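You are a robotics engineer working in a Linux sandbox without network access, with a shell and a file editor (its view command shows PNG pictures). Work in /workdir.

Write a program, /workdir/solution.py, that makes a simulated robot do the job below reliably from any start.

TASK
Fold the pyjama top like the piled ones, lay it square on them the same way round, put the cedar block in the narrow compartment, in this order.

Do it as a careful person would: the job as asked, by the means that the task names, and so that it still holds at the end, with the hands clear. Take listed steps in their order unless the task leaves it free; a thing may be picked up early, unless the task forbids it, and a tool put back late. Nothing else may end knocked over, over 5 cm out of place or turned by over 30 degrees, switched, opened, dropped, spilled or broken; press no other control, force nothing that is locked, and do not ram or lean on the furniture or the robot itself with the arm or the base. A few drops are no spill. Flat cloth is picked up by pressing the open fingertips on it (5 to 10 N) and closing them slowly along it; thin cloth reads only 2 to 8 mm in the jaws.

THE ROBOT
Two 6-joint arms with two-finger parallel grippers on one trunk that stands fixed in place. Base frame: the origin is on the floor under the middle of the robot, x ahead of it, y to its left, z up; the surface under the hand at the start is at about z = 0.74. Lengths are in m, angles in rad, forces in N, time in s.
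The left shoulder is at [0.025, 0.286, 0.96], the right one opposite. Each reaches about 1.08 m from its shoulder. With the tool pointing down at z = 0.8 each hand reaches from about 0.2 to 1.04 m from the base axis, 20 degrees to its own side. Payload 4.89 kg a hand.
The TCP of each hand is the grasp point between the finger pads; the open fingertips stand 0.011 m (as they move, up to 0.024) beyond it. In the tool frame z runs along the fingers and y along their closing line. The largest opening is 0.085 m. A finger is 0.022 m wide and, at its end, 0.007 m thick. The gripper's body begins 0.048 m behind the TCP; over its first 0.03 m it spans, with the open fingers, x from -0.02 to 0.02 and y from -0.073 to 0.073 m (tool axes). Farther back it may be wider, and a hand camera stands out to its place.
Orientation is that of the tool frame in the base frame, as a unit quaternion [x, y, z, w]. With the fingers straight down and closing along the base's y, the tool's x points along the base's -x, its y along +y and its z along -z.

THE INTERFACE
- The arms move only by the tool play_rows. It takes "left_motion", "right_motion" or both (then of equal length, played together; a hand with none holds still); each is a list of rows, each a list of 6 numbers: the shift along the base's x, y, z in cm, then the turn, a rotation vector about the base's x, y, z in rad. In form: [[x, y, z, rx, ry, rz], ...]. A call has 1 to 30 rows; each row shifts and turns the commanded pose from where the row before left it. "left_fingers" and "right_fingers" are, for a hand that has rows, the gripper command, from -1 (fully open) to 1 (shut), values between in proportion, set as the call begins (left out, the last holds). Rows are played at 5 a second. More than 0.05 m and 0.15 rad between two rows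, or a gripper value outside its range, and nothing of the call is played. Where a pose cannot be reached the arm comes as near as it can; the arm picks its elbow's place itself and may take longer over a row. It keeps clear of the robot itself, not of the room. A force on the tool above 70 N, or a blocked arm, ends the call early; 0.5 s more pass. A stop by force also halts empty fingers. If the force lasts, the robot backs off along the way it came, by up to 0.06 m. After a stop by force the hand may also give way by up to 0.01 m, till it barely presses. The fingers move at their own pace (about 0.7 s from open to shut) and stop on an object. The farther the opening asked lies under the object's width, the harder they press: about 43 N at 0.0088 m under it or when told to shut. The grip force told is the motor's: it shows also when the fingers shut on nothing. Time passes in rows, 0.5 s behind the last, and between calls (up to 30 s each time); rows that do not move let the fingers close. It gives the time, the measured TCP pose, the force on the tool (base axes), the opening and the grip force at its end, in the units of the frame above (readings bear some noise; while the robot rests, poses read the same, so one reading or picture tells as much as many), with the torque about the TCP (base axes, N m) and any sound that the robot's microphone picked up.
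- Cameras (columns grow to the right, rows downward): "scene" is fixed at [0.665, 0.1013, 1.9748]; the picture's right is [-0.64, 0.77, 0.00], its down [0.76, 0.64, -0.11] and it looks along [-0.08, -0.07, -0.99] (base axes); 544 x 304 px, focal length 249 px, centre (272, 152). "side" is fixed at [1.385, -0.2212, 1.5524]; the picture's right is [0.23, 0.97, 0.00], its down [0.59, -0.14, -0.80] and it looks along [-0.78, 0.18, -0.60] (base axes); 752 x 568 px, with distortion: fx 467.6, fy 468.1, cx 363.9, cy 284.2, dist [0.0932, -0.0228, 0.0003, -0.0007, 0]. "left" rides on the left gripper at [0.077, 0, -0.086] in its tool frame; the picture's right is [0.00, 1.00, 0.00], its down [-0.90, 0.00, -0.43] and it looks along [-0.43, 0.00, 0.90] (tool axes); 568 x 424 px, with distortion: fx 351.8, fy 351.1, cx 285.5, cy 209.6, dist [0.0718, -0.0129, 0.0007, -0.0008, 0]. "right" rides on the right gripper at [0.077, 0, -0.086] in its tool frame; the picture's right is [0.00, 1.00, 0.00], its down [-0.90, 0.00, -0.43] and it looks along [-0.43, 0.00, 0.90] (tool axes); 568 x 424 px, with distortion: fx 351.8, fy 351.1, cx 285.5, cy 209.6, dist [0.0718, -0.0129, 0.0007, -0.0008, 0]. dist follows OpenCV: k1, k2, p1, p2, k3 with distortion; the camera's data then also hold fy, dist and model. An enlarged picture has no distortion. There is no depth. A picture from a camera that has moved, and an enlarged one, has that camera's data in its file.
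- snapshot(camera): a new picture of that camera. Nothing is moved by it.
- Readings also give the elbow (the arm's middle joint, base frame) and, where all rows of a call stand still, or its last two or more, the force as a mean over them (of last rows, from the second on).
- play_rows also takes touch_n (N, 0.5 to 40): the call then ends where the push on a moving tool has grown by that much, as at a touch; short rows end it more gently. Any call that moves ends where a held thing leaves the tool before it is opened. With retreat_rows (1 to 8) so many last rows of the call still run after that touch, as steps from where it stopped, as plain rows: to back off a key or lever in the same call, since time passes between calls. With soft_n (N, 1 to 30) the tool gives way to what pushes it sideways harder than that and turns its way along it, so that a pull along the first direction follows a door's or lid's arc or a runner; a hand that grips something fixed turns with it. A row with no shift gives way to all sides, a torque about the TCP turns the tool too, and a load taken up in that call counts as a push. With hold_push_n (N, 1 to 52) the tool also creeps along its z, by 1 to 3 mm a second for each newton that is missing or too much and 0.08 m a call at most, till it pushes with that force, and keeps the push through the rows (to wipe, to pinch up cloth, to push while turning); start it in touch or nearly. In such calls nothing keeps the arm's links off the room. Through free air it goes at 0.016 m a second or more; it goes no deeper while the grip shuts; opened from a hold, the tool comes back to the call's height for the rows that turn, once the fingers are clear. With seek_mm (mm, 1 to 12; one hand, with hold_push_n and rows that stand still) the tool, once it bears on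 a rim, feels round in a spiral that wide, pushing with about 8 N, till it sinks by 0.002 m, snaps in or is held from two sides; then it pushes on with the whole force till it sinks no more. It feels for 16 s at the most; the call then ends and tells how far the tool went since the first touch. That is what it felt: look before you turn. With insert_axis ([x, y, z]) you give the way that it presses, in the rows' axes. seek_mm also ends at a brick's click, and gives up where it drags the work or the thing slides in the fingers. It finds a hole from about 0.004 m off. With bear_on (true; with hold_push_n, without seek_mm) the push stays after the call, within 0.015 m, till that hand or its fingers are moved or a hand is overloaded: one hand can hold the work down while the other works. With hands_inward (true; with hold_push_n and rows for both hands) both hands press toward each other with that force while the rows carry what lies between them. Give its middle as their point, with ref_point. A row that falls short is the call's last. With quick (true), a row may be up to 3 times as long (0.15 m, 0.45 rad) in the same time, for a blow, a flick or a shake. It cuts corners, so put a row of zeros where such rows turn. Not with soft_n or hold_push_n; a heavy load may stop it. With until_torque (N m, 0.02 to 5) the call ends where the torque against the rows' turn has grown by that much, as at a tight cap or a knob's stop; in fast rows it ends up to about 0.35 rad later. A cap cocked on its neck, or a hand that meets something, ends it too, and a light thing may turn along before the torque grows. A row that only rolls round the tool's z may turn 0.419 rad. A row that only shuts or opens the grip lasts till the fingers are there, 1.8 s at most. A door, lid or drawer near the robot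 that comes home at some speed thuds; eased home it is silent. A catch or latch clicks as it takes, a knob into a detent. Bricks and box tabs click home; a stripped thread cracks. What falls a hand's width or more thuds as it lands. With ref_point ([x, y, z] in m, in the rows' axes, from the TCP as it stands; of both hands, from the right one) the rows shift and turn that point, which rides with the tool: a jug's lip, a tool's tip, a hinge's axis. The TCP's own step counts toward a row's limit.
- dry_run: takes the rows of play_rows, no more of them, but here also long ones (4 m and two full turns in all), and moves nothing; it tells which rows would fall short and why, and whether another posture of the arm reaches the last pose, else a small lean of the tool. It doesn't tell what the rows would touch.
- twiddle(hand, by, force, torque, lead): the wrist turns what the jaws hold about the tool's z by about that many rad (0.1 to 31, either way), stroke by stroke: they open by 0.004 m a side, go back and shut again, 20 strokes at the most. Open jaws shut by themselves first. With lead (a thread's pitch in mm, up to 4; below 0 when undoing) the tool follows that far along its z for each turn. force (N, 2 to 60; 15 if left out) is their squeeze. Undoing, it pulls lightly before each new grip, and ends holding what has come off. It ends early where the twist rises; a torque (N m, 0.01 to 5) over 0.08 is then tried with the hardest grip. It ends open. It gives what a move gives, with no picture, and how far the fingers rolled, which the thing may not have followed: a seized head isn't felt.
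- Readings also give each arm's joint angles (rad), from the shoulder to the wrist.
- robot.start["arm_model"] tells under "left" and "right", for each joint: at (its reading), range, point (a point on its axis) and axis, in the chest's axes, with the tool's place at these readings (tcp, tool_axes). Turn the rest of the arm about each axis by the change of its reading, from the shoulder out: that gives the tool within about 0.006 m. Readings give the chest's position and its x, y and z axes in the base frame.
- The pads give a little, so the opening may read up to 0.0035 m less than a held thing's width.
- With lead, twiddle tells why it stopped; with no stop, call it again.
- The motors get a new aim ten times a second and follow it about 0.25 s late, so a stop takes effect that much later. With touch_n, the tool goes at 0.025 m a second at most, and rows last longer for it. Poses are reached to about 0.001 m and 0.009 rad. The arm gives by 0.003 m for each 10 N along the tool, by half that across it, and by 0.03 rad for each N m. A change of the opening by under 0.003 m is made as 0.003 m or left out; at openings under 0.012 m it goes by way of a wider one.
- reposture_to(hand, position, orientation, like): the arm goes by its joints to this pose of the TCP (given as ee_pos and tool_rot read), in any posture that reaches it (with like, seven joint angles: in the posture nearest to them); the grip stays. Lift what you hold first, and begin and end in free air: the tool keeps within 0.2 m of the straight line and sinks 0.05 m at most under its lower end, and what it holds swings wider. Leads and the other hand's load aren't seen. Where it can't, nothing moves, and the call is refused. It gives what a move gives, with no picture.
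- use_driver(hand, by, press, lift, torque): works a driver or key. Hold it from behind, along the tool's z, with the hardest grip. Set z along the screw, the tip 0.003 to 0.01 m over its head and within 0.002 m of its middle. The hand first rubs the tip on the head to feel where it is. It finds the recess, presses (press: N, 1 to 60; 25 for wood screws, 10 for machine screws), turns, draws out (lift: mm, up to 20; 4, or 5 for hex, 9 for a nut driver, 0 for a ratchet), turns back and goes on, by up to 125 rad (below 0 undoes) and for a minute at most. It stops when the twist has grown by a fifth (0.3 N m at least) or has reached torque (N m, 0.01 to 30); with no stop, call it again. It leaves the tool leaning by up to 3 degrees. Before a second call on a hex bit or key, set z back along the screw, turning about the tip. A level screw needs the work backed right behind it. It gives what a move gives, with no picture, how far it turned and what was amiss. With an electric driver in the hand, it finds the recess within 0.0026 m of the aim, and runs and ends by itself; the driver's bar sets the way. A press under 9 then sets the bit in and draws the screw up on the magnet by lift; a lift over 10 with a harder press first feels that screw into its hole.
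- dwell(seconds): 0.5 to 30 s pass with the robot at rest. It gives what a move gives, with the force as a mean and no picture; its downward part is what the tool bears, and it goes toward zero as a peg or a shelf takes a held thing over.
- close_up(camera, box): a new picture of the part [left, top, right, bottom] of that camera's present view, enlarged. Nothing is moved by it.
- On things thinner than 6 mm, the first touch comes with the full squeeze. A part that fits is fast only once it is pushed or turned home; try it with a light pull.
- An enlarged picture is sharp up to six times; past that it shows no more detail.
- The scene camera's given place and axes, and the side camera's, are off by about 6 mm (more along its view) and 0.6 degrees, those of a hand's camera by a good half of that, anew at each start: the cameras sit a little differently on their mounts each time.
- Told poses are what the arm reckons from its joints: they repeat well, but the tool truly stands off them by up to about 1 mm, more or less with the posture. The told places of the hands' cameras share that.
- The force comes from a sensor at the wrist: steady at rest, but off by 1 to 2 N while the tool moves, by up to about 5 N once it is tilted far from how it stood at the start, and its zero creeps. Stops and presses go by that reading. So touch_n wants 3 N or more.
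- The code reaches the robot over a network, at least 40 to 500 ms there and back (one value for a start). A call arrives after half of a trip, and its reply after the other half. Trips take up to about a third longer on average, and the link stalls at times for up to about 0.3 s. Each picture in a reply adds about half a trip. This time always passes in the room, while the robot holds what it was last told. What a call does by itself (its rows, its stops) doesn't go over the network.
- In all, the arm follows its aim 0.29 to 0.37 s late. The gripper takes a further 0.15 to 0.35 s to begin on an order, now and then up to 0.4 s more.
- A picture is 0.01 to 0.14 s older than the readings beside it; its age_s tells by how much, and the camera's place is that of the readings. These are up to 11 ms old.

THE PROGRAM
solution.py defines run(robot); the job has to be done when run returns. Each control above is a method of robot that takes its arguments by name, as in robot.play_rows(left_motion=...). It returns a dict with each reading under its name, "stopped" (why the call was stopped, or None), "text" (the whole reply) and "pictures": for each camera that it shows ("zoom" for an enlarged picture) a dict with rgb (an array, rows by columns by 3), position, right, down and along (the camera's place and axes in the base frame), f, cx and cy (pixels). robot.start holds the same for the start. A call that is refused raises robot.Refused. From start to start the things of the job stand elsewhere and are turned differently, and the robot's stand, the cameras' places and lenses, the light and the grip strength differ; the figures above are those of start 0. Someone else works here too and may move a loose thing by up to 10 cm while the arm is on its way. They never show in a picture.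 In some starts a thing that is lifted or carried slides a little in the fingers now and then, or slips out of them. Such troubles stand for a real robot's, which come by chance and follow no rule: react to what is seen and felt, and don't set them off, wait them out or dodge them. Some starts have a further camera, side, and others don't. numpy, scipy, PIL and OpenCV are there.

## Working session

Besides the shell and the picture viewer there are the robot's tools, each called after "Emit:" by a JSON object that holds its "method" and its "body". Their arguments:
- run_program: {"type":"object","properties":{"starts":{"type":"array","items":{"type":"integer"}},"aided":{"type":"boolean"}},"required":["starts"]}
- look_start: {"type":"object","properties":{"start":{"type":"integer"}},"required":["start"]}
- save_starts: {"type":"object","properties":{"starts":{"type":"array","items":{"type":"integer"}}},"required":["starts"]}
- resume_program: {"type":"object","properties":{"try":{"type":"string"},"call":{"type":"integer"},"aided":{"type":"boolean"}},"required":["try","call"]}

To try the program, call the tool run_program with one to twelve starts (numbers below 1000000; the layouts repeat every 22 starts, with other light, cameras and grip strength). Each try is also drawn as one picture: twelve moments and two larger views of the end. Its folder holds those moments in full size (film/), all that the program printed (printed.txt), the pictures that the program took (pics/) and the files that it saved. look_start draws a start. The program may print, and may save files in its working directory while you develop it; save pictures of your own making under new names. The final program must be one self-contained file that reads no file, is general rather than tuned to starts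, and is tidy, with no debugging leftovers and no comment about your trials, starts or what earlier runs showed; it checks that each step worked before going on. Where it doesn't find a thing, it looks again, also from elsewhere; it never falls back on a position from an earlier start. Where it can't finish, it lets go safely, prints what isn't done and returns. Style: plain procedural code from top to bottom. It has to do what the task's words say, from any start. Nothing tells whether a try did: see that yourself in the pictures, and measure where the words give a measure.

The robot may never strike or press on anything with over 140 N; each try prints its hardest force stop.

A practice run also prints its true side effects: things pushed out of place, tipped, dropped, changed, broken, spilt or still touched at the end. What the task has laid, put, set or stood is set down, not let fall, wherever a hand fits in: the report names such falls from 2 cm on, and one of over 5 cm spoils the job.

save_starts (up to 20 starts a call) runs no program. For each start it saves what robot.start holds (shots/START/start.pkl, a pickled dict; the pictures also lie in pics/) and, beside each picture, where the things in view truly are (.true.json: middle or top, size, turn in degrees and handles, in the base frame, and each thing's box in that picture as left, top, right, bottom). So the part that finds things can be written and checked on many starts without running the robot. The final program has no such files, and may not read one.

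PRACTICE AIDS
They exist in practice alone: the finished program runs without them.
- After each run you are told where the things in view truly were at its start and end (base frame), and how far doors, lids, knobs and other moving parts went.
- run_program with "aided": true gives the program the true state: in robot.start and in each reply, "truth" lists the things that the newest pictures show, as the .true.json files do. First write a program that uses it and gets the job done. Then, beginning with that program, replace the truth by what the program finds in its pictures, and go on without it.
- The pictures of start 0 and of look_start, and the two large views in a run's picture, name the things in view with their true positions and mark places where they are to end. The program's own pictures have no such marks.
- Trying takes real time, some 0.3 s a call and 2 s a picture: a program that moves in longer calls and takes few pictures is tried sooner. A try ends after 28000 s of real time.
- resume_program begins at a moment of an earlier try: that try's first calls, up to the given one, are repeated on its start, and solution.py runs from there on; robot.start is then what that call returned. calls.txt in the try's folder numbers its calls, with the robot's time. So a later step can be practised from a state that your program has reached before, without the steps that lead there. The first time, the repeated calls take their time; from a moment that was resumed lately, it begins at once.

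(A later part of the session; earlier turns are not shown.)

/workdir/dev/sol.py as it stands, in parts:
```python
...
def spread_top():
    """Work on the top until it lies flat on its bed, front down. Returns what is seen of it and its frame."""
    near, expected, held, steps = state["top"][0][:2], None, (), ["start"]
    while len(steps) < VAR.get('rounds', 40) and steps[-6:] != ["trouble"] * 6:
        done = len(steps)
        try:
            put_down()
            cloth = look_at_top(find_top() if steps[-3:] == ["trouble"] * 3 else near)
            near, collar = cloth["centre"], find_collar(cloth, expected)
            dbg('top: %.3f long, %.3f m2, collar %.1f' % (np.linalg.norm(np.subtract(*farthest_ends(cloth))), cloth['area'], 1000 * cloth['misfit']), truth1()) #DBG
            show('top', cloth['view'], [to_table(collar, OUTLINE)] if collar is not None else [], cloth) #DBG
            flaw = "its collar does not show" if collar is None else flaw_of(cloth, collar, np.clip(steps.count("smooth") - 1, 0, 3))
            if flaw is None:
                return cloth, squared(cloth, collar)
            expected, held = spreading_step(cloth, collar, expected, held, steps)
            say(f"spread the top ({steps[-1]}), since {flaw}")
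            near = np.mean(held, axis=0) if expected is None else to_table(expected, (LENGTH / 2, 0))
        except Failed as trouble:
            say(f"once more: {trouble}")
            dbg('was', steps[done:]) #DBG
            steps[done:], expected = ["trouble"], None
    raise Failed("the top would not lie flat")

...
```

Emit:
{"method": "run_program", "body": {"starts": [0,1,2,3,5,7,8,14,15,16,18,19], "aided": true}}

```text
start 0: the program ran to its end; ended at 415 s after 183 calls; force stops 0; side effects: none; picture: runs/018_start0/film.png
truly, at the start (base frame, m): yellow pyjama top middle [0.598, -0.488, 0.775], its own corners (two of the hem, then the upper outer ends) [[0.665, -0.516, 0.742], [0.611, -0.495, 0.741], [0.591, -0.39, 0.745], [0.635, -0.569, 0.741]], the middle of its top edge [0.512, -0.435, 0.742], 18% lying open; cedar block middle [0.757, 0.507, 0.751], turned -177.0 degrees; narrow compartment top [0.61, 0.318, 0.746], turned 94.0 degrees; folded pyjama top middle [0.778, 0.327, 0.777], turned 95.0 degrees; linen tray middle [0.734, 0.327, 0.751], turned 94.0 degrees; folded pyjama top middle [0.764, 0.331, 0.756], turned 93.0 degrees
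truly, at the end (base frame, m): yellow pyjama top middle [0.577, -0.236, 0.748], its own corners (two of the hem, then the upper outer ends) [[0.402, -0.434, 0.745], [0.339, -0.123, 0.749], [0.616, 0.007, 0.741], [0.732, -0.438, 0.761]], the middle of its top edge [0.667, -0.217, 0.742], 79% lying open; cedar block middle [0.757, 0.507, 0.751], turned -177.0 degrees; narrow compartment top [0.61, 0.318, 0.746], turned 94.0 degrees

start 1: the program ran to its end; ended at 467 s after 181 calls; force stops 0; side effects: none; picture: runs/018_start1/film.png
truly, at the start (base frame, m): yellow pyjama top middle [0.632, -0.548, 0.775], its own corners (two of the hem, then the upper outer ends) [[0.704, -0.542, 0.742], [0.647, -0.548, 0.741], [0.582, -0.462, 0.745], [0.701, -0.603, 0.741]], the middle of its top edge [0.532, -0.538, 0.742], 19% lying open; cedar block middle [0.78, 0.496, 0.751], turned -72.0 degrees; narrow compartment top [0.707, 0.287, 0.746], turned 87.0 degrees
truly, at the end (base frame, m): yellow pyjama top middle [0.624, -0.205, 0.746], its own corners (two of the hem, then the upper outer ends) [[0.536, -0.208, 0.761], [0.648, 0.058, 0.742], [0.423, -0.156, 0.746], [0.759, -0.423, 0.743]], the middle of its top edge [0.573, -0.361, 0.743], 59% lying open; cedar block middle [0.78, 0.496, 0.751], turned -72.0 degrees; narrow compartment top [0.707, 0.287, 0.746], turned 87.0 degrees

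start 2: the program ran to its end; ended at 405 s after 191 calls; force stops 0; side effects: none; picture: runs/018_start2/film.png
truly, at the start (base frame, m): yellow pyjama top middle [0.629, -0.488, 0.775], its own corners (two of the hem, then the upper outer ends) [[0.7, -0.474, 0.742], [0.644, -0.487, 0.741], [0.57, -0.409, 0.745], [0.705, -0.535, 0.741]], the middle of its top edge [0.529, -0.49, 0.742], 18% lying open; cedar block middle [0.869, 0.548, 0.751], turned -152.0 degrees; narrow compartment top [0.649, 0.321, 0.746], turned 96.0 degrees; folded pyjama top middle [0.817, 0.337, 0.777], turned 98.0 degrees; linen tray middle [0.773, 0.335, 0.751], turned 96.0 degrees; folded pyjama top middle [0.804, 0.339, 0.756], turned 95.0 degrees
truly, at the end (base frame, m): yellow pyjama top middle [0.819, 0.326, 0.798], its own corners (two of the hem, then the upper outer ends) [[0.713, 0.279, 0.799], [0.726, 0.372, 0.796], [0.777, 0.28, 0.797], [0.753, 0.273, 0.799]], the middle of its top edge [0.715, 0.307, 0.797], 29% lying open; cedar block middle [0.869, 0.548, 0.751], turned -152.0 degrees; narrow compartment top [0.647, 0.322, 0.746], turned 96.0 degrees

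start 3: the program ran to its end; ended at 468 s after 195 calls; force stops 0; side effects: none; picture: runs/018_start3/film.png
truly, at the start (base frame, m): yellow pyjama top middle [0.624, -0.555, 0.775], its own corners (two of the hem, then the upper outer ends) [[0.695, -0.571, 0.742], [0.638, -0.56, 0.741], [0.601, -0.459, 0.745], [0.674, -0.629, 0.741]], the middle of its top edge [0.531, -0.517, 0.742], 19% lying open; cedar block middle [0.718, 0.519, 0.751], turned 102.0 degrees; narrow compartment top [0.603, 0.305, 0.746], turned 84.0 degrees; folded pyjama top middle [0.77, 0.286, 0.777], turned 86.0 degrees; linen tray middle [0.727, 0.293, 0.751], turned 84.0 degrees; folded pyjama top middle [0.76, 0.299, 0.756], turned 83.0 degrees
truly, at the end (base frame, m): yellow pyjama top middle [0.609, -0.296, 0.751], its own corners (two of the hem, then the upper outer ends) [[0.504, -0.246, 0.744], [0.612, -0.026, 0.742], [0.413, -0.296, 0.741], [0.737, -0.397, 0.741]], the middle of its top edge [0.624, -0.45, 0.742], 54% lying open; cedar block middle [0.718, 0.519, 0.751], turned 102.0 degrees; narrow compartment top [0.603, 0.305, 0.746], turned 84.0 degrees

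start 5: the program ran to its end; ended at 396 s after 194 calls; force stops 0; side effects: none; picture: runs/018_start5/film.png
truly, at the start (base frame, m): yellow pyjama top middle [0.535, -0.409, 0.775], its own corners (two of the hem, then the upper outer ends) [[0.608, -0.414, 0.742], [0.55, -0.411, 0.741], [0.5, -0.317, 0.745], [0.595, -0.474, 0.741]], the middle of its top edge [0.438, -0.383, 0.742], 18% lying open; cedar block middle [0.768, 0.628, 0.751], turned 125.0 degrees; narrow compartment top [0.641, 0.433, 0.746], turned 93.0 degrees; folded pyjama top middle [0.809, 0.438, 0.777], turned 94.0 degrees; linen tray middle [0.766, 0.439, 0.751], turned 93.0 degrees; folded pyjama top middle [0.796, 0.443, 0.756], turned 92.0 degrees
truly, at the end (base frame, m): yellow pyjama top middle [0.828, 0.444, 0.799], its own corners (two of the hem, then the upper outer ends) [[0.74, 0.337, 0.789], [0.723, 0.513, 0.797], [0.767, 0.429, 0.793], [0.77, 0.403, 0.802]], the middle of its top edge [0.731, 0.44, 0.793], 31% lying open; cedar block middle [0.768, 0.628, 0.751], turned 125.0 degrees; narrow compartment top [0.644, 0.433, 0.746], turned 93.0 degrees

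start 7: the program ran to its end; ended at 416 s after 228 calls; force stops 0; side effects: none; picture: runs/018_start7/film.png
truly, at the start (base frame, m): yellow pyjama top middle [0.623, -0.557, 0.775], its own corners (two of the hem, then the upper outer ends) [[0.695, -0.561, 0.742], [0.637, -0.56, 0.741], [0.584, -0.466, 0.745], [0.684, -0.621, 0.741]], the middle of its top edge [0.524, -0.535, 0.742], 19% lying open; cedar block middle [0.82, 0.496, 0.751], turned 116.0 degrees; narrow compartment top [0.606, 0.286, 0.746], turned 91.0 degrees; linen tray middle [0.73, 0.287, 0.751], turned 91.0 degrees; folded pyjama top middle [0.774, 0.285, 0.777], turned 92.0 degrees; folded pyjama top middle [0.763, 0.291, 0.756], turned 89.0 degrees
truly, at the end (base frame, m): yellow pyjama top middle [0.789, 0.272, 0.798], its own corners (two of the hem, then the upper outer ends) [[0.699, 0.175, 0.787], [0.687, 0.336, 0.796], [0.765, 0.243, 0.792], [0.729, 0.245, 0.801]], the middle of its top edge [0.684, 0.26, 0.792], 30% lying open; cedar block middle [0.82, 0.496, 0.751], turned 116.0 degrees; narrow compartment top [0.605, 0.285, 0.746], turned 91.0 degrees

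start 8: the program ran to its end; ended at 422 s after 175 calls; force stops 0; side effects: none; picture: runs/018_start8/film.png
truly, at the start (base frame, m): yellow pyjama top middle [0.651, 0.547, 0.775], its own corners (two of the hem, then the upper outer ends) [[0.583, 0.523, 0.742], [0.637, 0.543, 0.741], [0.721, 0.477, 0.745], [0.57, 0.583, 0.741]], the middle of its top edge [0.751, 0.563, 0.742], 19% lying open; cedar block middle [0.471, -0.505, 0.751], turned -152.0 degrees; narrow compartment top [0.569, -0.292, 0.746], turned -90.0 degrees; folded pyjama top middle [0.401, -0.289, 0.777], turned -89.0 degrees; linen tray middle [0.445, -0.292, 0.751], turned -90.0 degrees; folded pyjama top middle [0.412, -0.297, 0.756], turned -91.0 degrees
truly, at the end (base frame, m): yellow pyjama top middle [0.505, 0.068, 0.754], its own corners (two of the hem, then the upper outer ends) [[0.393, 0.12, 0.742], [0.411, 0.059, 0.747], [0.495, 0.143, 0.758], [0.481, 0.016, 0.755]], the middle of its top edge [0.408, 0.1, 0.742], 23% lying open; cedar block middle [0.471, -0.505, 0.751], turned -152.0 degrees; narrow compartment top [0.569, -0.292, 0.746], turned -90.0 degrees; folded pyjama top middle [0.401, -0.289, 0.777], turned -89.0 degrees

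start 14: the program ran to its end; ended at 432 s after 196 calls; force stops 0; side effects: none; picture: runs/018_start14/film.png
truly, at the start (base frame, m): yellow pyjama top middle [0.682, -0.467, 0.775], its own corners (two of the hem, then the upper outer ends) [[0.749, -0.44, 0.742], [0.696, -0.463, 0.741], [0.608, -0.401, 0.745], [0.765, -0.499, 0.741]], the middle of its top edge [0.583, -0.489, 0.742], 19% lying open; cedar block middle [0.909, 0.545, 0.751], turned -159.0 degrees; narrow compartment top [0.732, 0.378, 0.746], turned 90.0 degrees; linen tray middle [0.856, 0.378, 0.751], turned 90.0 degrees; folded pyjama top middle [0.9, 0.375, 0.777], turned 91.0 degrees
truly, at the end (base frame, m): yellow pyjama top middle [0.909, 0.362, 0.798], its own corners (two of the hem, then the upper outer ends) [[0.813, 0.255, 0.771], [0.792, 0.397, 0.796], [0.837, 0.335, 0.795], [0.85, 0.334, 0.8]], the middle of its top edge [0.811, 0.34, 0.795], 29% lying open; cedar block middle [0.909, 0.545, 0.751], turned -159.0 degrees; narrow compartment top [0.733, 0.378, 0.746], turned 91.0 degrees

start 15: the program ran to its end; ended at 552 s after 272 calls; force stops 0; side effects: none; picture: runs/018_start15/film.png
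truly, at the start (base frame, m): yellow pyjama top middle [0.724, -0.495, 0.775], its own corners (two of the hem, then the upper outer ends) [[0.79, -0.523, 0.742], [0.736, -0.503, 0.741], [0.719, -0.397, 0.745], [0.76, -0.577, 0.741]], the middle of its top edge [0.639, -0.441, 0.742], 19% lying open; cedar block middle [0.904, 0.518, 0.751], turned -70.0 degrees; narrow compartment top [0.774, 0.329, 0.746], turned 94.0 degrees; linen tray middle [0.898, 0.337, 0.751], turned 94.0 degrees
truly, at the end (base frame, m): yellow pyjama top middle [0.971, 0.336, 0.8], its own corners (two of the hem, then the upper outer ends) [[0.873, 0.282, 0.793], [0.878, 0.361, 0.796], [0.953, 0.308, 0.807], [0.943, 0.365, 0.8]], the middle of its top edge [0.862, 0.315, 0.79], 27% lying open; cedar block middle [0.904, 0.518, 0.751], turned -70.0 degrees; narrow compartment top [0.777, 0.329, 0.746], turned 94.0 degrees

start 16: the program ran to its end; ended at 368 s after 198 calls; force stops 0; side effects: none; picture: runs/018_start16/film.png
truly, at the start (base frame, m): yellow pyjama top middle [0.691, 0.517, 0.775], its own corners (two of the hem, then the upper outer ends) [[0.623, 0.493, 0.742], [0.677, 0.513, 0.741], [0.761, 0.447, 0.745], [0.61, 0.553, 0.741]], the middle of its top edge [0.791, 0.533, 0.742], 19% lying open; cedar block middle [0.451, -0.559, 0.751], turned 67.0 degrees; narrow compartment top [0.647, -0.331, 0.746], turned -86.0 degrees; folded pyjama top middle [0.479, -0.34, 0.777], turned -85.0 degrees; folded pyjama top middle [0.492, -0.343, 0.756], turned -87.0 degrees; linen tray middle [0.523, -0.34, 0.751], turned -86.0 degrees
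truly, at the end (base frame, m): yellow pyjama top middle [0.463, -0.342, 0.801], its own corners (two of the hem, then the upper outer ends) [[0.563, -0.298, 0.8], [0.56, -0.346, 0.801], [0.524, -0.302, 0.802], [0.51, -0.384, 0.802]], the middle of its top edge [0.569, -0.323, 0.802], 26% lying open; cedar block middle [0.647, -0.33, 0.757], turned 94.0 degrees; narrow compartment top [0.647, -0.331, 0.746], turned -86.0 degrees; folded pyjama top middle [0.476, -0.34, 0.777], turned -85.0 degrees

start 18: the program ran to its end; ended at 457 s after 230 calls; force stops 0; side effects: none; picture: runs/018_start18/film.png
truly, at the start (base frame, m): yellow pyjama top middle [0.693, 0.375, 0.775], its own corners (two of the hem, then the upper outer ends) [[0.624, 0.397, 0.742], [0.679, 0.381, 0.741], [0.706, 0.277, 0.745], [0.65, 0.453, 0.741]], the middle of its top edge [0.782, 0.328, 0.742], 19% lying open; cedar block middle [0.48, -0.673, 0.751], turned -16.0 degrees; narrow compartment top [0.565, -0.49, 0.746], turned -91.0 degrees; folded pyjama top middle [0.397, -0.484, 0.777], turned -90.0 degrees; folded pyjama top middle [0.407, -0.492, 0.756], turned -92.0 degrees; linen tray middle [0.441, -0.488, 0.751], turned -91.0 degrees
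truly, at the end (base frame, m): yellow pyjama top middle [0.385, -0.471, 0.798], its own corners (two of the hem, then the upper outer ends) [[0.486, -0.416, 0.796], [0.491, -0.562, 0.814], [0.458, -0.506, 0.793], [0.423, -0.472, 0.793]], the middle of its top edge [0.474, -0.461, 0.795], 31% lying open; cedar block middle [0.48, -0.673, 0.751], turned -16.0 degrees; narrow compartment top [0.562, -0.489, 0.746], turned -91.0 degrees; folded pyjama top middle [0.394, -0.483, 0.777], turned -90.0 degrees; folded pyjama top middle [0.405, -0.491, 0.756], turned -93.0 degrees; linen tray middle [0.438, -0.487, 0.751], turned -91.0 degrees

start 19: the program ran to its end; ended at 343 s after 142 calls; force stops 0; side effects: none; picture: runs/018_start19/film.png
truly, at the start (base frame, m): yellow pyjama top middle [0.913, 0.532, 0.775], its own corners (two of the hem, then the upper outer ends) [[0.841, 0.525, 0.742], [0.898, 0.533, 0.741], [0.964, 0.448, 0.745], [0.842, 0.586, 0.741]], the middle of its top edge [1.013, 0.525, 0.742], 19% lying open; cedar block middle [0.708, -0.509, 0.751], turned 178.0 degrees; narrow compartment top [0.805, -0.319, 0.746], turned -86.0 degrees; folded pyjama top middle [0.637, -0.329, 0.777], turned -84.0 degrees; folded pyjama top middle [0.651, -0.333, 0.756], turned -87.0 degrees; linen tray middle [0.681, -0.329, 0.751], turned -86.0 degrees
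truly, at the end (base frame, m): yellow pyjama top middle [0.765, 0.118, 0.743], its own corners (two of the hem, then the upper outer ends) [[1.008, 0.238, 0.742], [0.953, -0.073, 0.741], [0.619, -0.099, 0.749], [0.689, 0.373, 0.742]], the middle of its top edge [0.573, 0.15, 0.742], 98% lying open; cedar block middle [0.708, -0.509, 0.751], turned 178.0 degrees; narrow compartment top [0.805, -0.319, 0.746], turned -86.0 degrees
```

```bash
cd /workdir; for s in 0 1 2 3 5 7 8 14 15 16 18 19; do echo "== $s"; grep -E "spread the top|once more|not yet|packet|on pile|laying|widths|not done|drawing" runs/018_start$s/log.txt | sed -E 's/^\[ *[0-9]+ +([0-9.]+)\]/\1/; s/spread the top //; s/\[\{.*//' | cut -c1-110; done
```

```text
== 0
59.9 (draw), since its collar does not show
94.7 (draw), since its collar does not show
128.5 (ends), since its collar does not show
162.0 (draw), since its collar does not show
195.2 (ends), since its collar does not show
225.8 (draw), since its collar does not show
257.9 (shoulders), since its front is up
289.3 (shoulders), since its collar does not show
323.1 (shoulders), since its collar does not show
352.5 (shoulders), since its collar does not show
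384.0 (draw), since its collar does not show
411.4 (ends), since its collar does not show
411.4 not yet: the top would not lie flat
415.0 not done: the top is not lying folded on the pile
415.0 not done: the cedar block is not in the narrow compartment
== 1
71.3 (draw), since its collar does not show
112.8 (draw), since its collar does not show
148.8 (ends), since its collar does not show
183.7 (ends), since its collar does not show
221.4 (draw), since its collar does not show
258.3 (ends), since its collar does not show
292.5 (shoulders), since its front is up
324.4 (shoulders), since its collar does not show
357.0 (shoulders), since its collar does not show
390.7 (shoulders), since its collar does not show
427.4 (ends), since its collar does not show
462.6 (ends), since its front is up
462.6 not yet: the top would not lie flat
466.7 not done: the top is not lying folded on the pile
466.7 not done: the cedar block is not in the narrow compartment
== 2
57.8 (draw), since its collar does not show
95.6 (draw), since its collar does not show
129.7 (ends), since its collar does not show
159.4 (shoulders), since it is not drawn out
181.7 (smooth), since it is off its bed
212.6 widths [0.0694] [0.0863]
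238.8 widths [0.0715 0.0766] [0.0864 0.0861]
267.8 packet 0.211 x 0.176 fill 0.931 {'top_z': 0.782, 'lies_open': 0.24}
271.3 drawing the tray nearer
301.1 packet 0.211 x 0.175 fill 0.933 {'top_z': 0.782, 'lies_open': 0.24}
301.1 laying the top on the pile
336.3 on pile: beyond [ 8.9028  9.7642 10.5981 -1.4721] print [-5.7286  1.2454] 1.04 creases 220 
336.3 laying the top again: it is creased
374.1 on pile: beyond [-0.336  19.8159 -3.5321 14.5498] print [ 5.9571 -2.1467] 0.97 creases 88 
374.1 not yet: the top is on the pile, but it stands out
404.5 not done: the top is not lying folded on the pile
404.5 not done: the cedar block is not in the narrow compartment
== 3
78.1 (draw), since its collar does not show
118.0 (draw), since its collar does not show
155.3 (draw), since its collar does not show
187.7 (ends), since its collar does not show
220.7 (draw), since its collar does not show
256.1 (draw), since its collar does not show
290.5 (ends), since its collar does not show
326.2 (draw), since its collar does not show
361.3 (ends), since its collar does not show
396.9 (draw), since its collar does not show
432.1 (draw), since its collar does not show
463.6 (ends), since its collar does not show
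463.6 not yet: the top would not lie flat
467.5 not done: the top is not lying folded on the pile
467.5 not done: the cedar block is not in the narrow compartment
== 5
62.2 (draw), since its collar does not show
96.1 (draw), since its collar does not show
128.1 (ends), since its collar does not show
158.6 (shoulders), since it is not drawn out
180.6 (smooth), since its collar is curled
209.7 widths [0.0854] [0.0904]
232.4 widths [0.087  0.0814] [0.0932 0.0876]
256.0 packet 0.216 x 0.184 fill 0.911 {'top_z': 0.783, 'lies_open': 0.26}
259.3 drawing the tray nearer
291.9 packet 0.217 x 0.184 fill 0.911 {'top_z': 0.783, 'lies_open': 0.26}
291.9 laying the top on the pile
326.0 on pile: beyond [-5.9797 12.2418 11.4345  0.9037] print [ -9.5043 -11.4535] 1.02 creases 0 
326.0 laying the top again: for practice
361.5 on pile: beyond [-9.0221 24.0002  9.9675 25.0265] print [10.0191  3.3158] 1.06 creases 0 
361.5 not yet: the top is on the pile, but it stands out
396.1 not done: the top is not lying folded on the pile
396.1 not done: the cedar block is not in the narrow compartment
== 7
51.2 (draw), since its collar does not show
83.8 (draw), since its collar does not show
111.7 (ends), since its collar does not show
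137.1 (shoulders), since its front is up
140.5 once more: no cloth where it was expected
171.9 (ends), since its collar does not show
202.2 (shoulders), since it is not drawn out
226.8 (smooth), since it is off its bed
259.1 widths [0.0715] [0.0862]
281.3 widths [0.0698 0.0848] [0.0861 0.0915]
304.1 packet 0.212 x 0.178 fill 0.941 {'top_z': 0.782, 'lies_open': 0.25}
306.5 drawing the tray nearer
328.4 packet 0.212 x 0.178 fill 0.938 {'top_z': 0.782, 'lies_open': 0.25}
328.4 laying the top on the pile
358.5 on pile: beyond [-1.0648 10.9965 11.9394  2.6959] print [-1.3475 -0.2904] 1.02 creases 12 
358.5 laying the top again: for practice
392.2 on pile: beyond [-3.4307 34.2539  8.2013  6.0298] print [ 8.2562 -3.0667] 1.02 creases 32 
392.2 not yet: the top is on the pile, but it stands out
416.0 not done: the top is not lying folded on the pile
416.0 not done: the cedar block is not in the narrow compartment
== 8
62.9 (draw), since its collar does not show
103.5 (draw), since its collar does not show
139.9 (ends), since its collar does not show
171.8 (ends), since its collar does not show
209.8 (draw), since its collar does not show
247.1 (ends), since its collar does not show
282.8 (shoulders), since it is not drawn out
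323.2 (smooth), since it is off its bed
363.9 widths [0.0637] [0.0668]
391.8 widths [0.0644 0.0747] [0.0707 0.085 ]
417.6 packet 0.222 x 0.163 fill 0.924 {'top_z': 0.777, 'lies_open': 0.23}
417.6 not yet: the folded top is not of the piled ones' size
422.0 not done: the top is not lying folded on the pile
422.0 not done: the cedar block is not in the narrow compartment
== 14
62.2 (draw), since its collar does not show
101.8 (draw), since its collar does not show
133.1 (ends), since its collar does not show
167.4 (shoulders), since it is not drawn out
194.8 (smooth), since it is off its bed
228.6 widths [0.0759] [0.0892]
255.8 widths [0.0731 0.0775] [0.0937 0.0815]
284.8 packet 0.215 x 0.177 fill 0.939 {'top_z': 0.778, 'lies_open': 0.25}
288.3 drawing the tray nearer
323.7 packet 0.215 x 0.177 fill 0.938 {'top_z': 0.778, 'lies_open': 0.25}
323.7 laying the top on the pile
359.6 on pile: beyond [-8.3859 12.8147 13.3199 -3.7118] print [13.1129  1.9083] 0.98 creases 652 
359.6 laying the top again: it is creased
396.1 on pile: beyond [-4.234  35.1098  5.3145 -3.0105] print [12.2224 -1.6532] 1.01 creases 136 
396.1 not yet: the top is on the pile, but it stands out
432.1 not done: the top is not lying folded on the pile
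432.1 not done: the cedar block is not in the narrow compartment
== 15
69.0 (draw), since its collar does not show
105.8 (draw), since its collar does not show
133.8 (ends), since its collar does not show
164.4 (ends), since its collar does not show
196.8 (draw), since its collar does not show
225.8 (draw), since its collar does not show
254.4 (draw), since its collar does not show
284.7 (ends), since its collar does not show
314.5 (shoulders), since its front is up
347.6 (shoulders), since it is not drawn out
375.5 (smooth), since it is off its bed
409.0 widths [0.0823] [0.0877]
429.1 widths [0.0805 0.0832] [0.0856 0.0875]
456.1 packet 0.223 x 0.178 fill 0.898 {'top_z': 0.78, 'lies_open': 0.25}
459.1 drawing the tray nearer
489.1 packet 0.223 x 0.178 fill 0.898 {'top_z': 0.78, 'lies_open': 0.25}
489.1 laying the top on the pile
520.3 on pile: beyond [-10.1874   9.2362  16.8825   1.3448] print [11.0043  0.0628] 1.06 creases 28 
520.3 laying the top again: it stands out
520.3 not yet: the two spots cannot be held at once
551.7 not done: the top is not lying folded on the pile
551.7 not done: the cedar block is not in the narrow compartment
== 16
51.9 (draw), since its collar does not show
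82.8 (draw), since its collar does not show
116.3 (ends), since its collar does not show
142.8 (shoulders), since it is not drawn out
169.8 (shoulders), since its collar does not show
194.1 (smooth), since it is off its bed
218.6 widths [0.0751] [0.0848]
239.2 widths [0.0751 0.079 ] [0.0865 0.0852]
261.8 packet 0.220 x 0.177 fill 0.938 {'top_z': 0.783, 'lies_open': 0.25}
270.1 packet 0.221 x 0.176 fill 0.936 {'top_z': 0.783, 'lies_open': 0.25}
270.1 laying the top on the pile
303.5 on pile: beyond [-6.0852 10.611   5.3456 -2.0384] print [-2.665  -1.2794] 1.10 creases 32 
303.5 laying the top again: for practice
338.8 on pile: beyond [-6.2875 10.1084  7.4746  9.7424] print [6.5508 3.5854] 1.04 creases 48 
== 18
54.2 (draw), since its collar does not show
82.5 (draw), since its collar does not show
114.0 (shoulders), since its front is up
138.4 (smooth), since it is not drawn out
168.7 (shoulders), since it is not drawn out
189.3 (smooth), since a sleeve is not spread
219.4 (shoulders), since a sleeve is not spread
243.6 (smooth), since it is off its bed
270.2 widths [0.0758] [0.0853]
299.2 widths [0.0776 0.0778] [0.0855 0.092 ]
325.6 packet 0.213 x 0.184 fill 0.954 {'top_z': 0.777, 'lies_open': 0.26}
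328.8 drawing the tray nearer
357.1 packet 0.213 x 0.184 fill 0.955 {'top_z': 0.777, 'lies_open': 0.26}
357.1 laying the top on the pile
394.2 on pile: beyond [-0.4709  3.619   4.1856  8.4768] print [-17.3077  15.1875] 1.10 creases 4 
394.2 laying the top again: it lies off the middle
431.9 on pile: beyond [-5.8612 26.2718  0.9532 14.5396] print [7.8094 3.4485] 1.03 creases 36 
431.9 not yet: the top is on the pile, but it stands out
457.4 not done: the top is not lying folded on the pile
457.4 not done: the cedar block is not in the narrow compartment
== 19
71.5 (draw), since its collar does not show
109.1 (draw), since its collar does not show
144.1 (ends), since its collar does not show
179.8 (ends), since its collar does not show
211.0 (shoulders), since its front is up
248.3 (shoulders), since its collar does not show
273.1 (smooth), since its collar is curled
305.0 (shoulders), since its collar is curled
333.9 (smooth), since it is off its bed
337.4 not yet: the two spots cannot be held at once
342.7 not done: the top is not lying folded on the pile
342.7 not done: the cedar block is not in the narrow compartment
```

```bash
cd /workdir; cat dev/v_stack.py dev/rv.sh; ls runs/018_start2 runs/018_start0; python3 dev/v_stack.py '018*' 300 1 5
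```

```text
import sys,glob; sys.path.insert(0,'/workdir/dev')
from states import *
tiles=[]
W=int(sys.argv[2]); n=int(sys.argv[3])
for f in sorted(glob.glob('/workdir/runs/%s/d*_stack.pkl'%sys.argv[1])):
    pics=load(f); pile=pile_frame()
    for k,p in enumerate(pics[:n]):
        g=np.stack(np.meshgrid(np.linspace(-0.15,0.15,W),np.linspace(-0.15,0.15,W),indexing='ij'),-1)
        c,sh=rectified(p,at_height(to_table(pile,g),TABLE_Z+0.06).astype(np.float32))
        im=np.ascontiguousarray(np.clip(c[...,::-1],0,255).astype(np.uint8))
        if k==0:
            a=((np.array([-1,1])[:,None]*PILE_SIZE/2+0.15)/0.3*W).astype(int)
            for x in a[:,0]:
                for y in a[:,1]: cv2.drawMarker(im,(int(y),int(x)),(255,0,0),0,9)
            cv2.putText(im,f.split('runs/')[1][:-10],(2,12),0,0.45,(255,255,255),1)
        tiles.append(im)
sheet(tiles,int(sys.argv[4]))
#!/bin/bash
# usage: rv.sh RUN COLS WIDTH PATTERN starts...
r=$1; c=$2; w=$3; p=$4; shift 4
python3 - "$r" "$c" "$w" "$p" "$@" <<'P'
import sys,glob,cv2,numpy as np,re
r,c,w,p,*ss=sys.argv[1:]; c=int(c); w=int(w); rows=[]
ds=[f'/workdir/runs/{r}_start{s}' for s in ss] or sorted(glob.glob(f'/workdir/runs/{r}_*'),key=lambda d:int(re.search(r'start(\d+)',d).group(1)))
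tiles=[]
for d in ds:
    fs=[f for f in sorted(glob.glob(d+'/v*.jpg')) if re.search(p.split('@')[0],f.split('/')[-1])]
    if '@' in p: fs=eval('fs['+p.split('@')[1]+']')
    for f in fs:
        im=cv2.imread(f); s=w/max(im.shape[:2]); im=cv2.resize(im,None,fx=s,fy=s,interpolation=cv2.INTER_AREA)
        t=np.zeros((w,w,3),np.uint8); t[:im.shape[0],:im.shape[1]]=im[:w,:w]
        cv2.putText(t,d.split('start')[-1]+' '+f.split('/')[-1][1:-4],(2,13),0,0.45,(255,255,255),1); tiles.append(t)
    if '@' not in p:
        while len(tiles)%c: tiles.append(np.zeros((w,w,3),np.uint8))
while len(tiles)%c: tiles.append(np.zeros((w,w,3),np.uint8))
cv2.imwrite('/tmp/m.png',np.vstack([np.hstack(tiles[i:i+c]) for i in range(0,len(tiles),c)]))
P
runs/018_start0:
calls.txt
d01_round.pkl
d02_calib.pkl
d03_tray.pkl
d04_pile.pkl
d05_top.pkl
d06_top.pkl
d07_top.pkl
d08_top.pkl
d09_top.pkl
d10_top.pkl
d11_top.pkl
d12_top.pkl
d13_top.pkl
d14_top.pkl
d15_top.pkl
d16_top.pkl
film
film.png
log.txt
pics
printed.txt
solution.py
v01_round.jpg
v05_top.jpg
v06_top.jpg
v07_top.jpg
v08_top.jpg
v09_top.jpg
v10_top.jpg
v11_top.jpg
v12_top.jpg
v13_top.jpg
v14_top.jpg
v15_top.jpg
v16_top.jpg

runs/018_start2:
calls.txt
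d01_round.pkl
d02_calib.pkl
d03_tray.pkl
d04_pile.pkl
d05_top.pkl
d06_top.pkl
d07_top.pkl
d08_top.pkl
d09_top.pkl
d10_top.pkl
d11_top.pkl
d12_top.pkl
d13_top.pkl
d14_tray.pkl
d15_tray.pkl
d16_tray.pkl
d17_tray.pkl
d18_pile.pkl
d19_top.pkl
d21_tray.pkl
d22_stack.pkl
d25_tray.pkl
d26_stack.pkl
d28_tray.pkl
d29_tray.pkl
film
film.png
log.txt
pics
printed.txt
solution.py
v01_round.jpg
v05_top.jpg
v06_top.jpg
v07_top.jpg
v08_top.jpg
v09_top.jpg
v10_top.jpg
v11_fold.jpg
v12_fold.jpg
v13_fold.jpg
v19_fold.jpg
v20_carry.jpg
v23_done.jpg
v24_carry.jpg
v27_done.jpg
```

View /tmp/m.png

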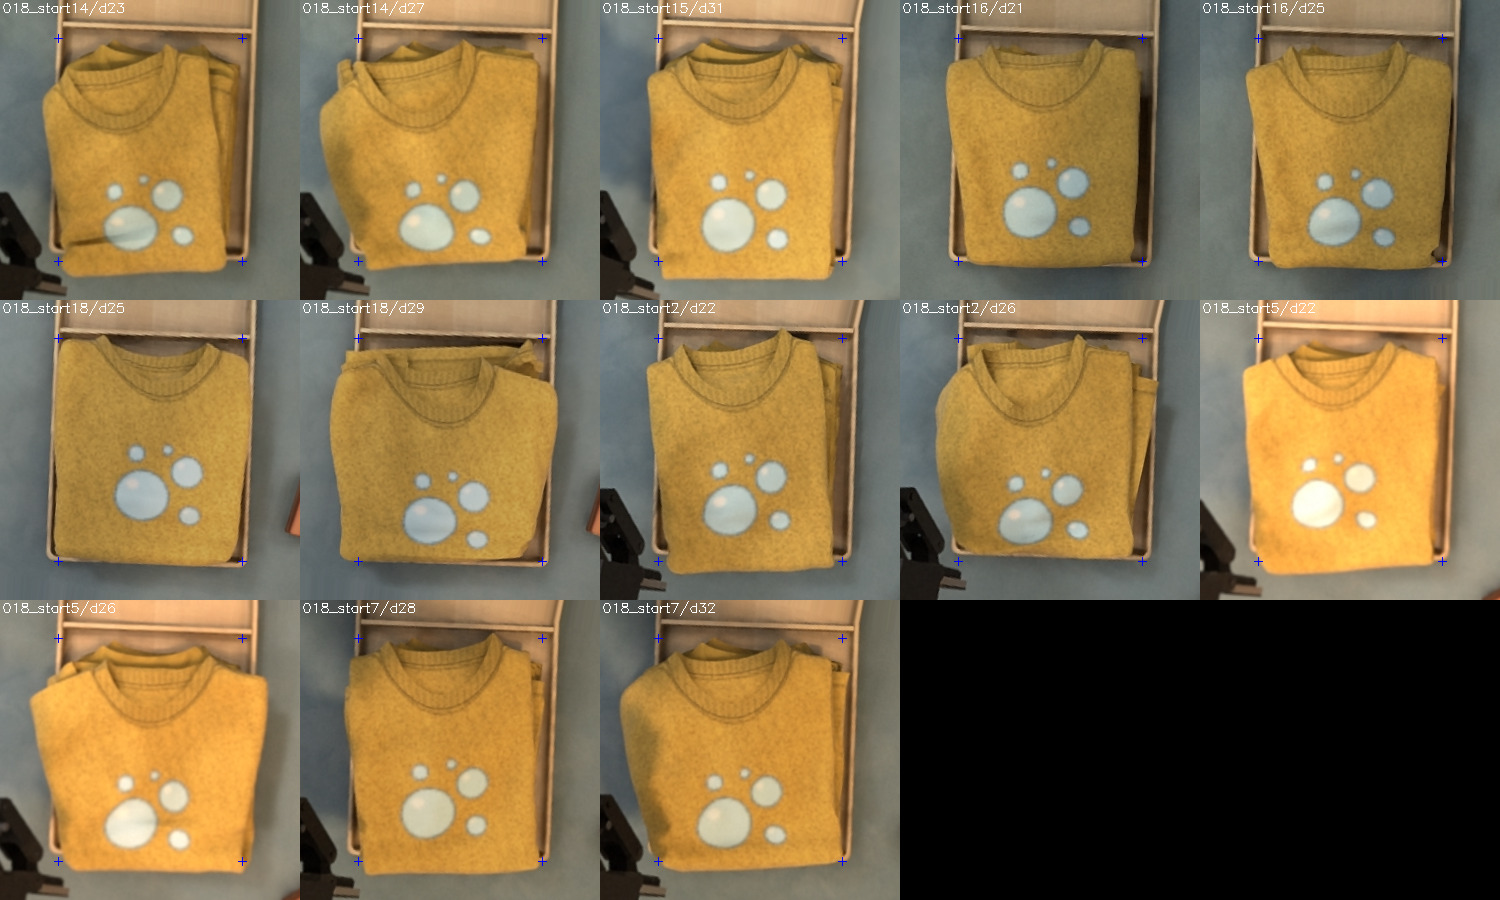

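```bash
cd /workdir; grep -h "on pile" runs/018_start{2,5,7,15,16}/log.txt | cut -c1-700 | head -3; bash dev/rv.sh 018 6 260 'top' 0 1 3
```

```text
[1870 336.3] on pile: beyond [ 8.9028  9.7642 10.5981 -1.4721] print [-5.7286  1.2454] 1.04 creases 220 [{'centre': [0.714, 0.319, 0.8], 'corners': [[0.823, 0.258, 0.806], [0.798, 0.421, 0.807], [0.581, 0.374, 0.792], [0.626, 0.208, 0.796]], 'top_z': 0.819, 'own_corners': [[0.637, 0.286, 0.801], [0.633, 0.332, 0.8], [0.695, 0.255, 0.802], [0.665, 0.366, 0.806]], 'lies_open': 0.28, 'neck': [0.597, 0.293, 0.789]}]
[2216 374.1] on pile: beyond [-0.336  19.8159 -3.5321 14.5498] print [ 5.9571 -2.1467] 0.97 creases 88 [{'centre': [0.701, 0.313, 0.798], 'corners': [[0.808, 0.252, 0.8], [0.785, 0.42, 0.797], [0.613, 0.423, 0.799], [0.602, 0.226, 0.789]], 'top_z': 0.825, 'own_corners': [[0.595, 0.267, 0.799], [0.607, 0.36, 0.796], [0.658, 0.267, 0.797], [0.634, 0.26, 0.799]], 'lies_open': 0.3, 'neck': [0.597, 0.294, 0.797]}]
[1811 326.0] on pile: beyond [-5.9797 12.2418 11.4345  0.9037] print [ -9.5043 -11.4535] 1.02 creases 0 [{'centre': [0.627, 0.421, 0.8], 'corners': [[0.732, 0.349, 0.802], [0.715, 0.517, 0.807], [0.509, 0.501, 0.812], [0.539, 0.315, 0.811]], 'top_z': 0.82, 'own_corners': [[0.557, 0.344, 0.793], [0.529, 0.485, 0.799], [0.579, 0.379, 0.793], [0.601, 0.437, 0.811]], 'lies_open': 0.29, 'neck': [0.519, 0.407, 0.789]}]
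```

View /tmp/m.png

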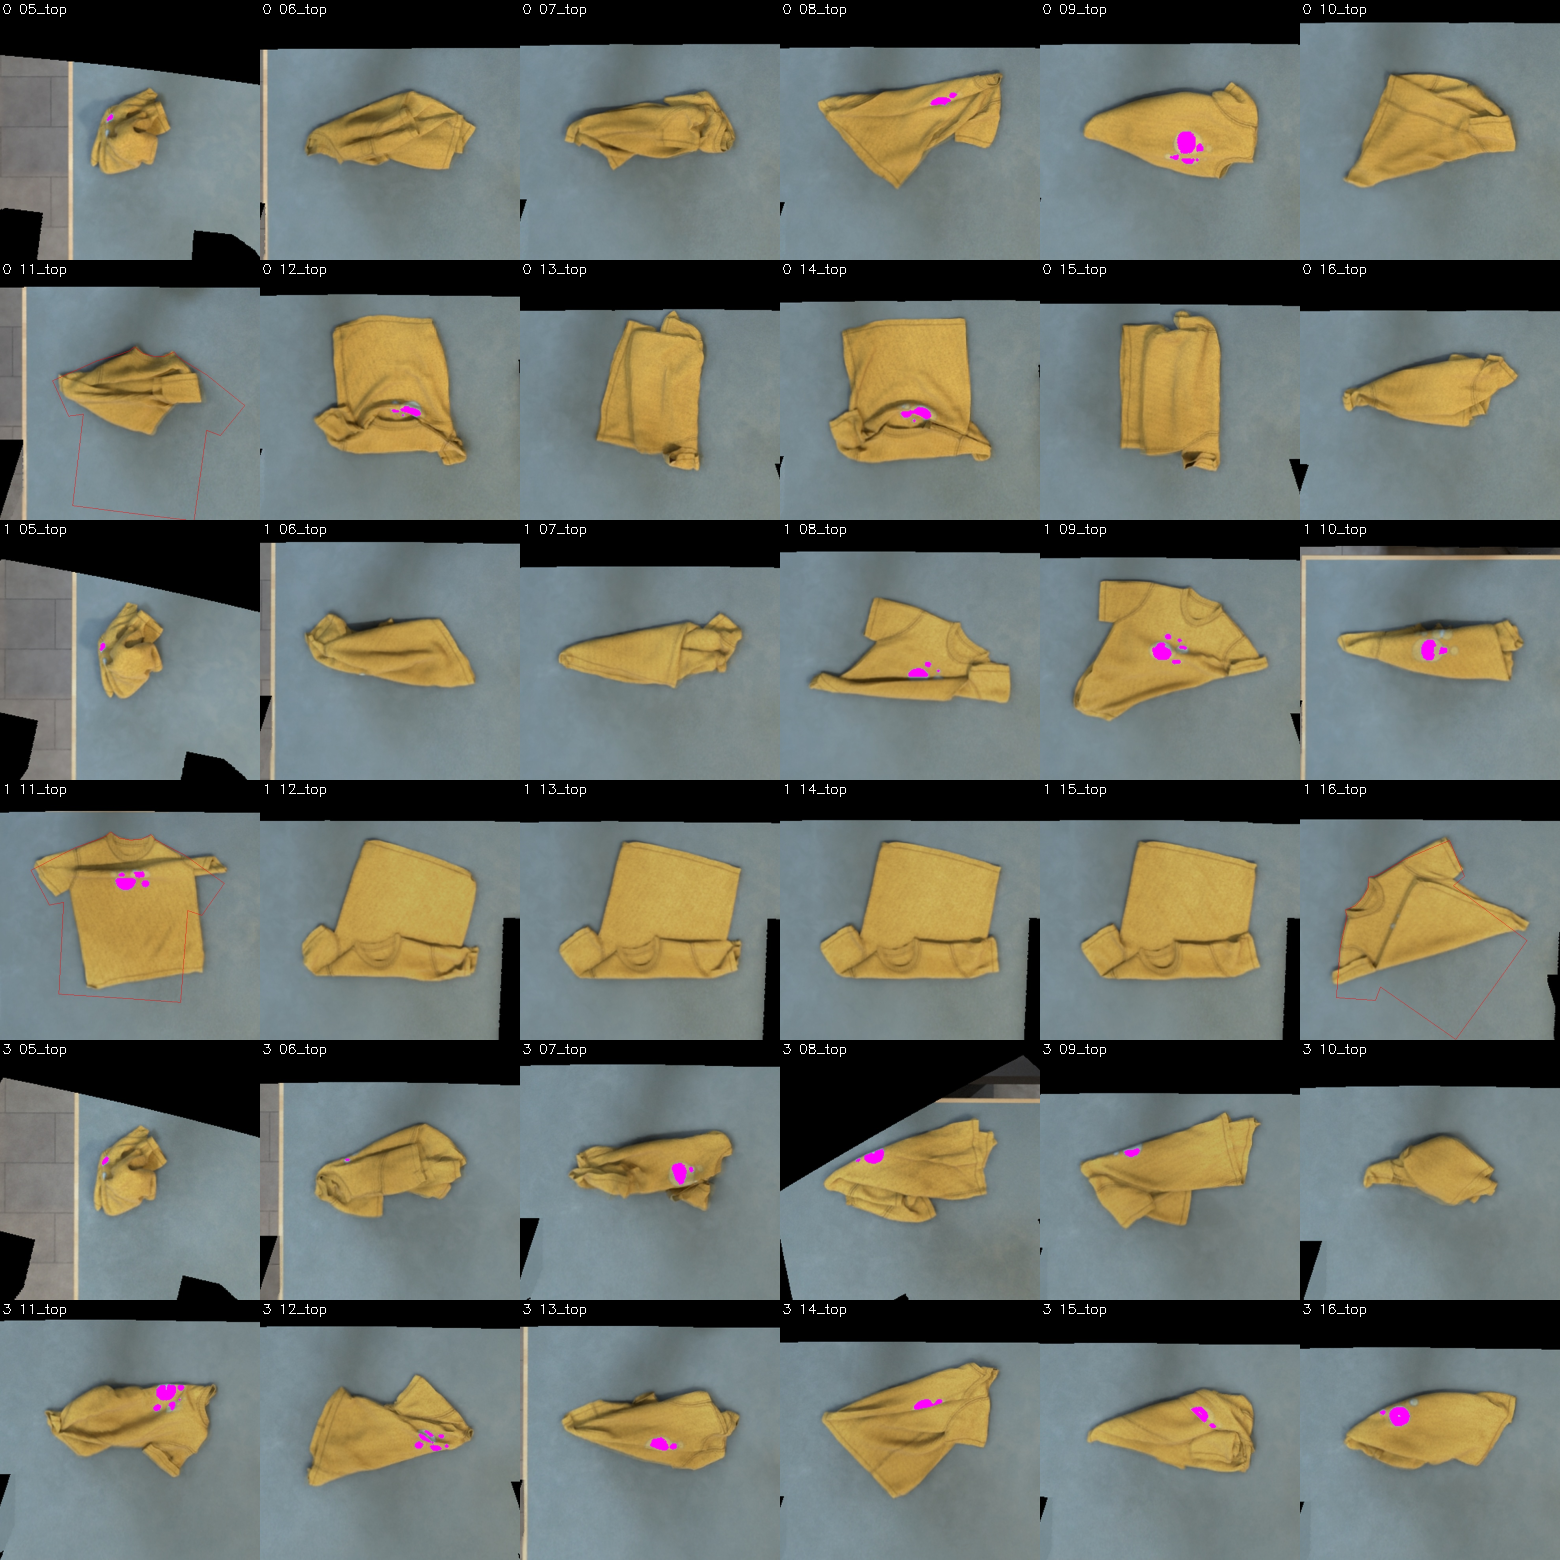

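```bash
cd /workdir; bash dev/rv.sh 018 8 200 'top@2:' 8 15 19 7 16 18; grep -hE "top: |body" runs/018_start1/log.txt | cut -c1-150
```

```text
[  58  36.0] top: 0.241 long, 0.027 m2, collar 7.6 {'top_z': 0.864, 'lies_open': 0.19}
[ 352  75.8] top: 0.445 long, 0.054 m2, collar 5.7 {'top_z': 0.797, 'lies_open': 0.36}
[ 586 117.6] top: 0.468 long, 0.051 m2, collar 3.6 {'top_z': 0.794, 'lies_open': 0.35}
[ 809 151.9] top: 0.508 long, 0.076 m2, collar 3.2 {'top_z': 0.773, 'lies_open': 0.51}
[1063 186.9] top: 0.500 long, 0.103 m2, collar 3.0 {'top_z': 0.769, 'lies_open': 0.69}
[1232 226.6] top: 0.468 long, 0.046 m2, collar 7.5 {'top_z': 0.787, 'lies_open': 0.31}
[1468 261.6] top: 0.501 long, 0.119 m2, collar -0.5 {'top_z': 0.778, 'lies_open': 0.79}
[1468 261.6] body [ 0.3637  0.1468  0.3762 -0.1426] cuffs [ 0.1136  0.2321  0.0594 -0.249 ] skew 0.161 cover 0.932 gaps -3.1 1.7
[1771 296.2] top: 0.480 long, 0.112 m2, collar 6.7 {'top_z': 0.769, 'lies_open': 0.73}
[1976 328.2] top: 0.503 long, 0.115 m2, collar 6.0 {'top_z': 0.764, 'lies_open': 0.75}
[2181 360.7] top: 0.499 long, 0.115 m2, collar 5.5 {'top_z': 0.767, 'lies_open': 0.75}
[2386 394.5] top: 0.490 long, 0.115 m2, collar 5.0 {'top_z': 0.772, 'lies_open': 0.75}
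[2609 431.2] top: 0.516 long, 0.088 m2, collar 0.5 {'top_z': 0.766, 'lies_open': 0.59}
[2609 431.2] body [ 0.3884  0.2075  0.1047 -0.2077] cuffs [ 0.0919  0.2494  0.0939 -0.2128] skew -0.039 cover 0.565 gaps -3.9 1.9
```

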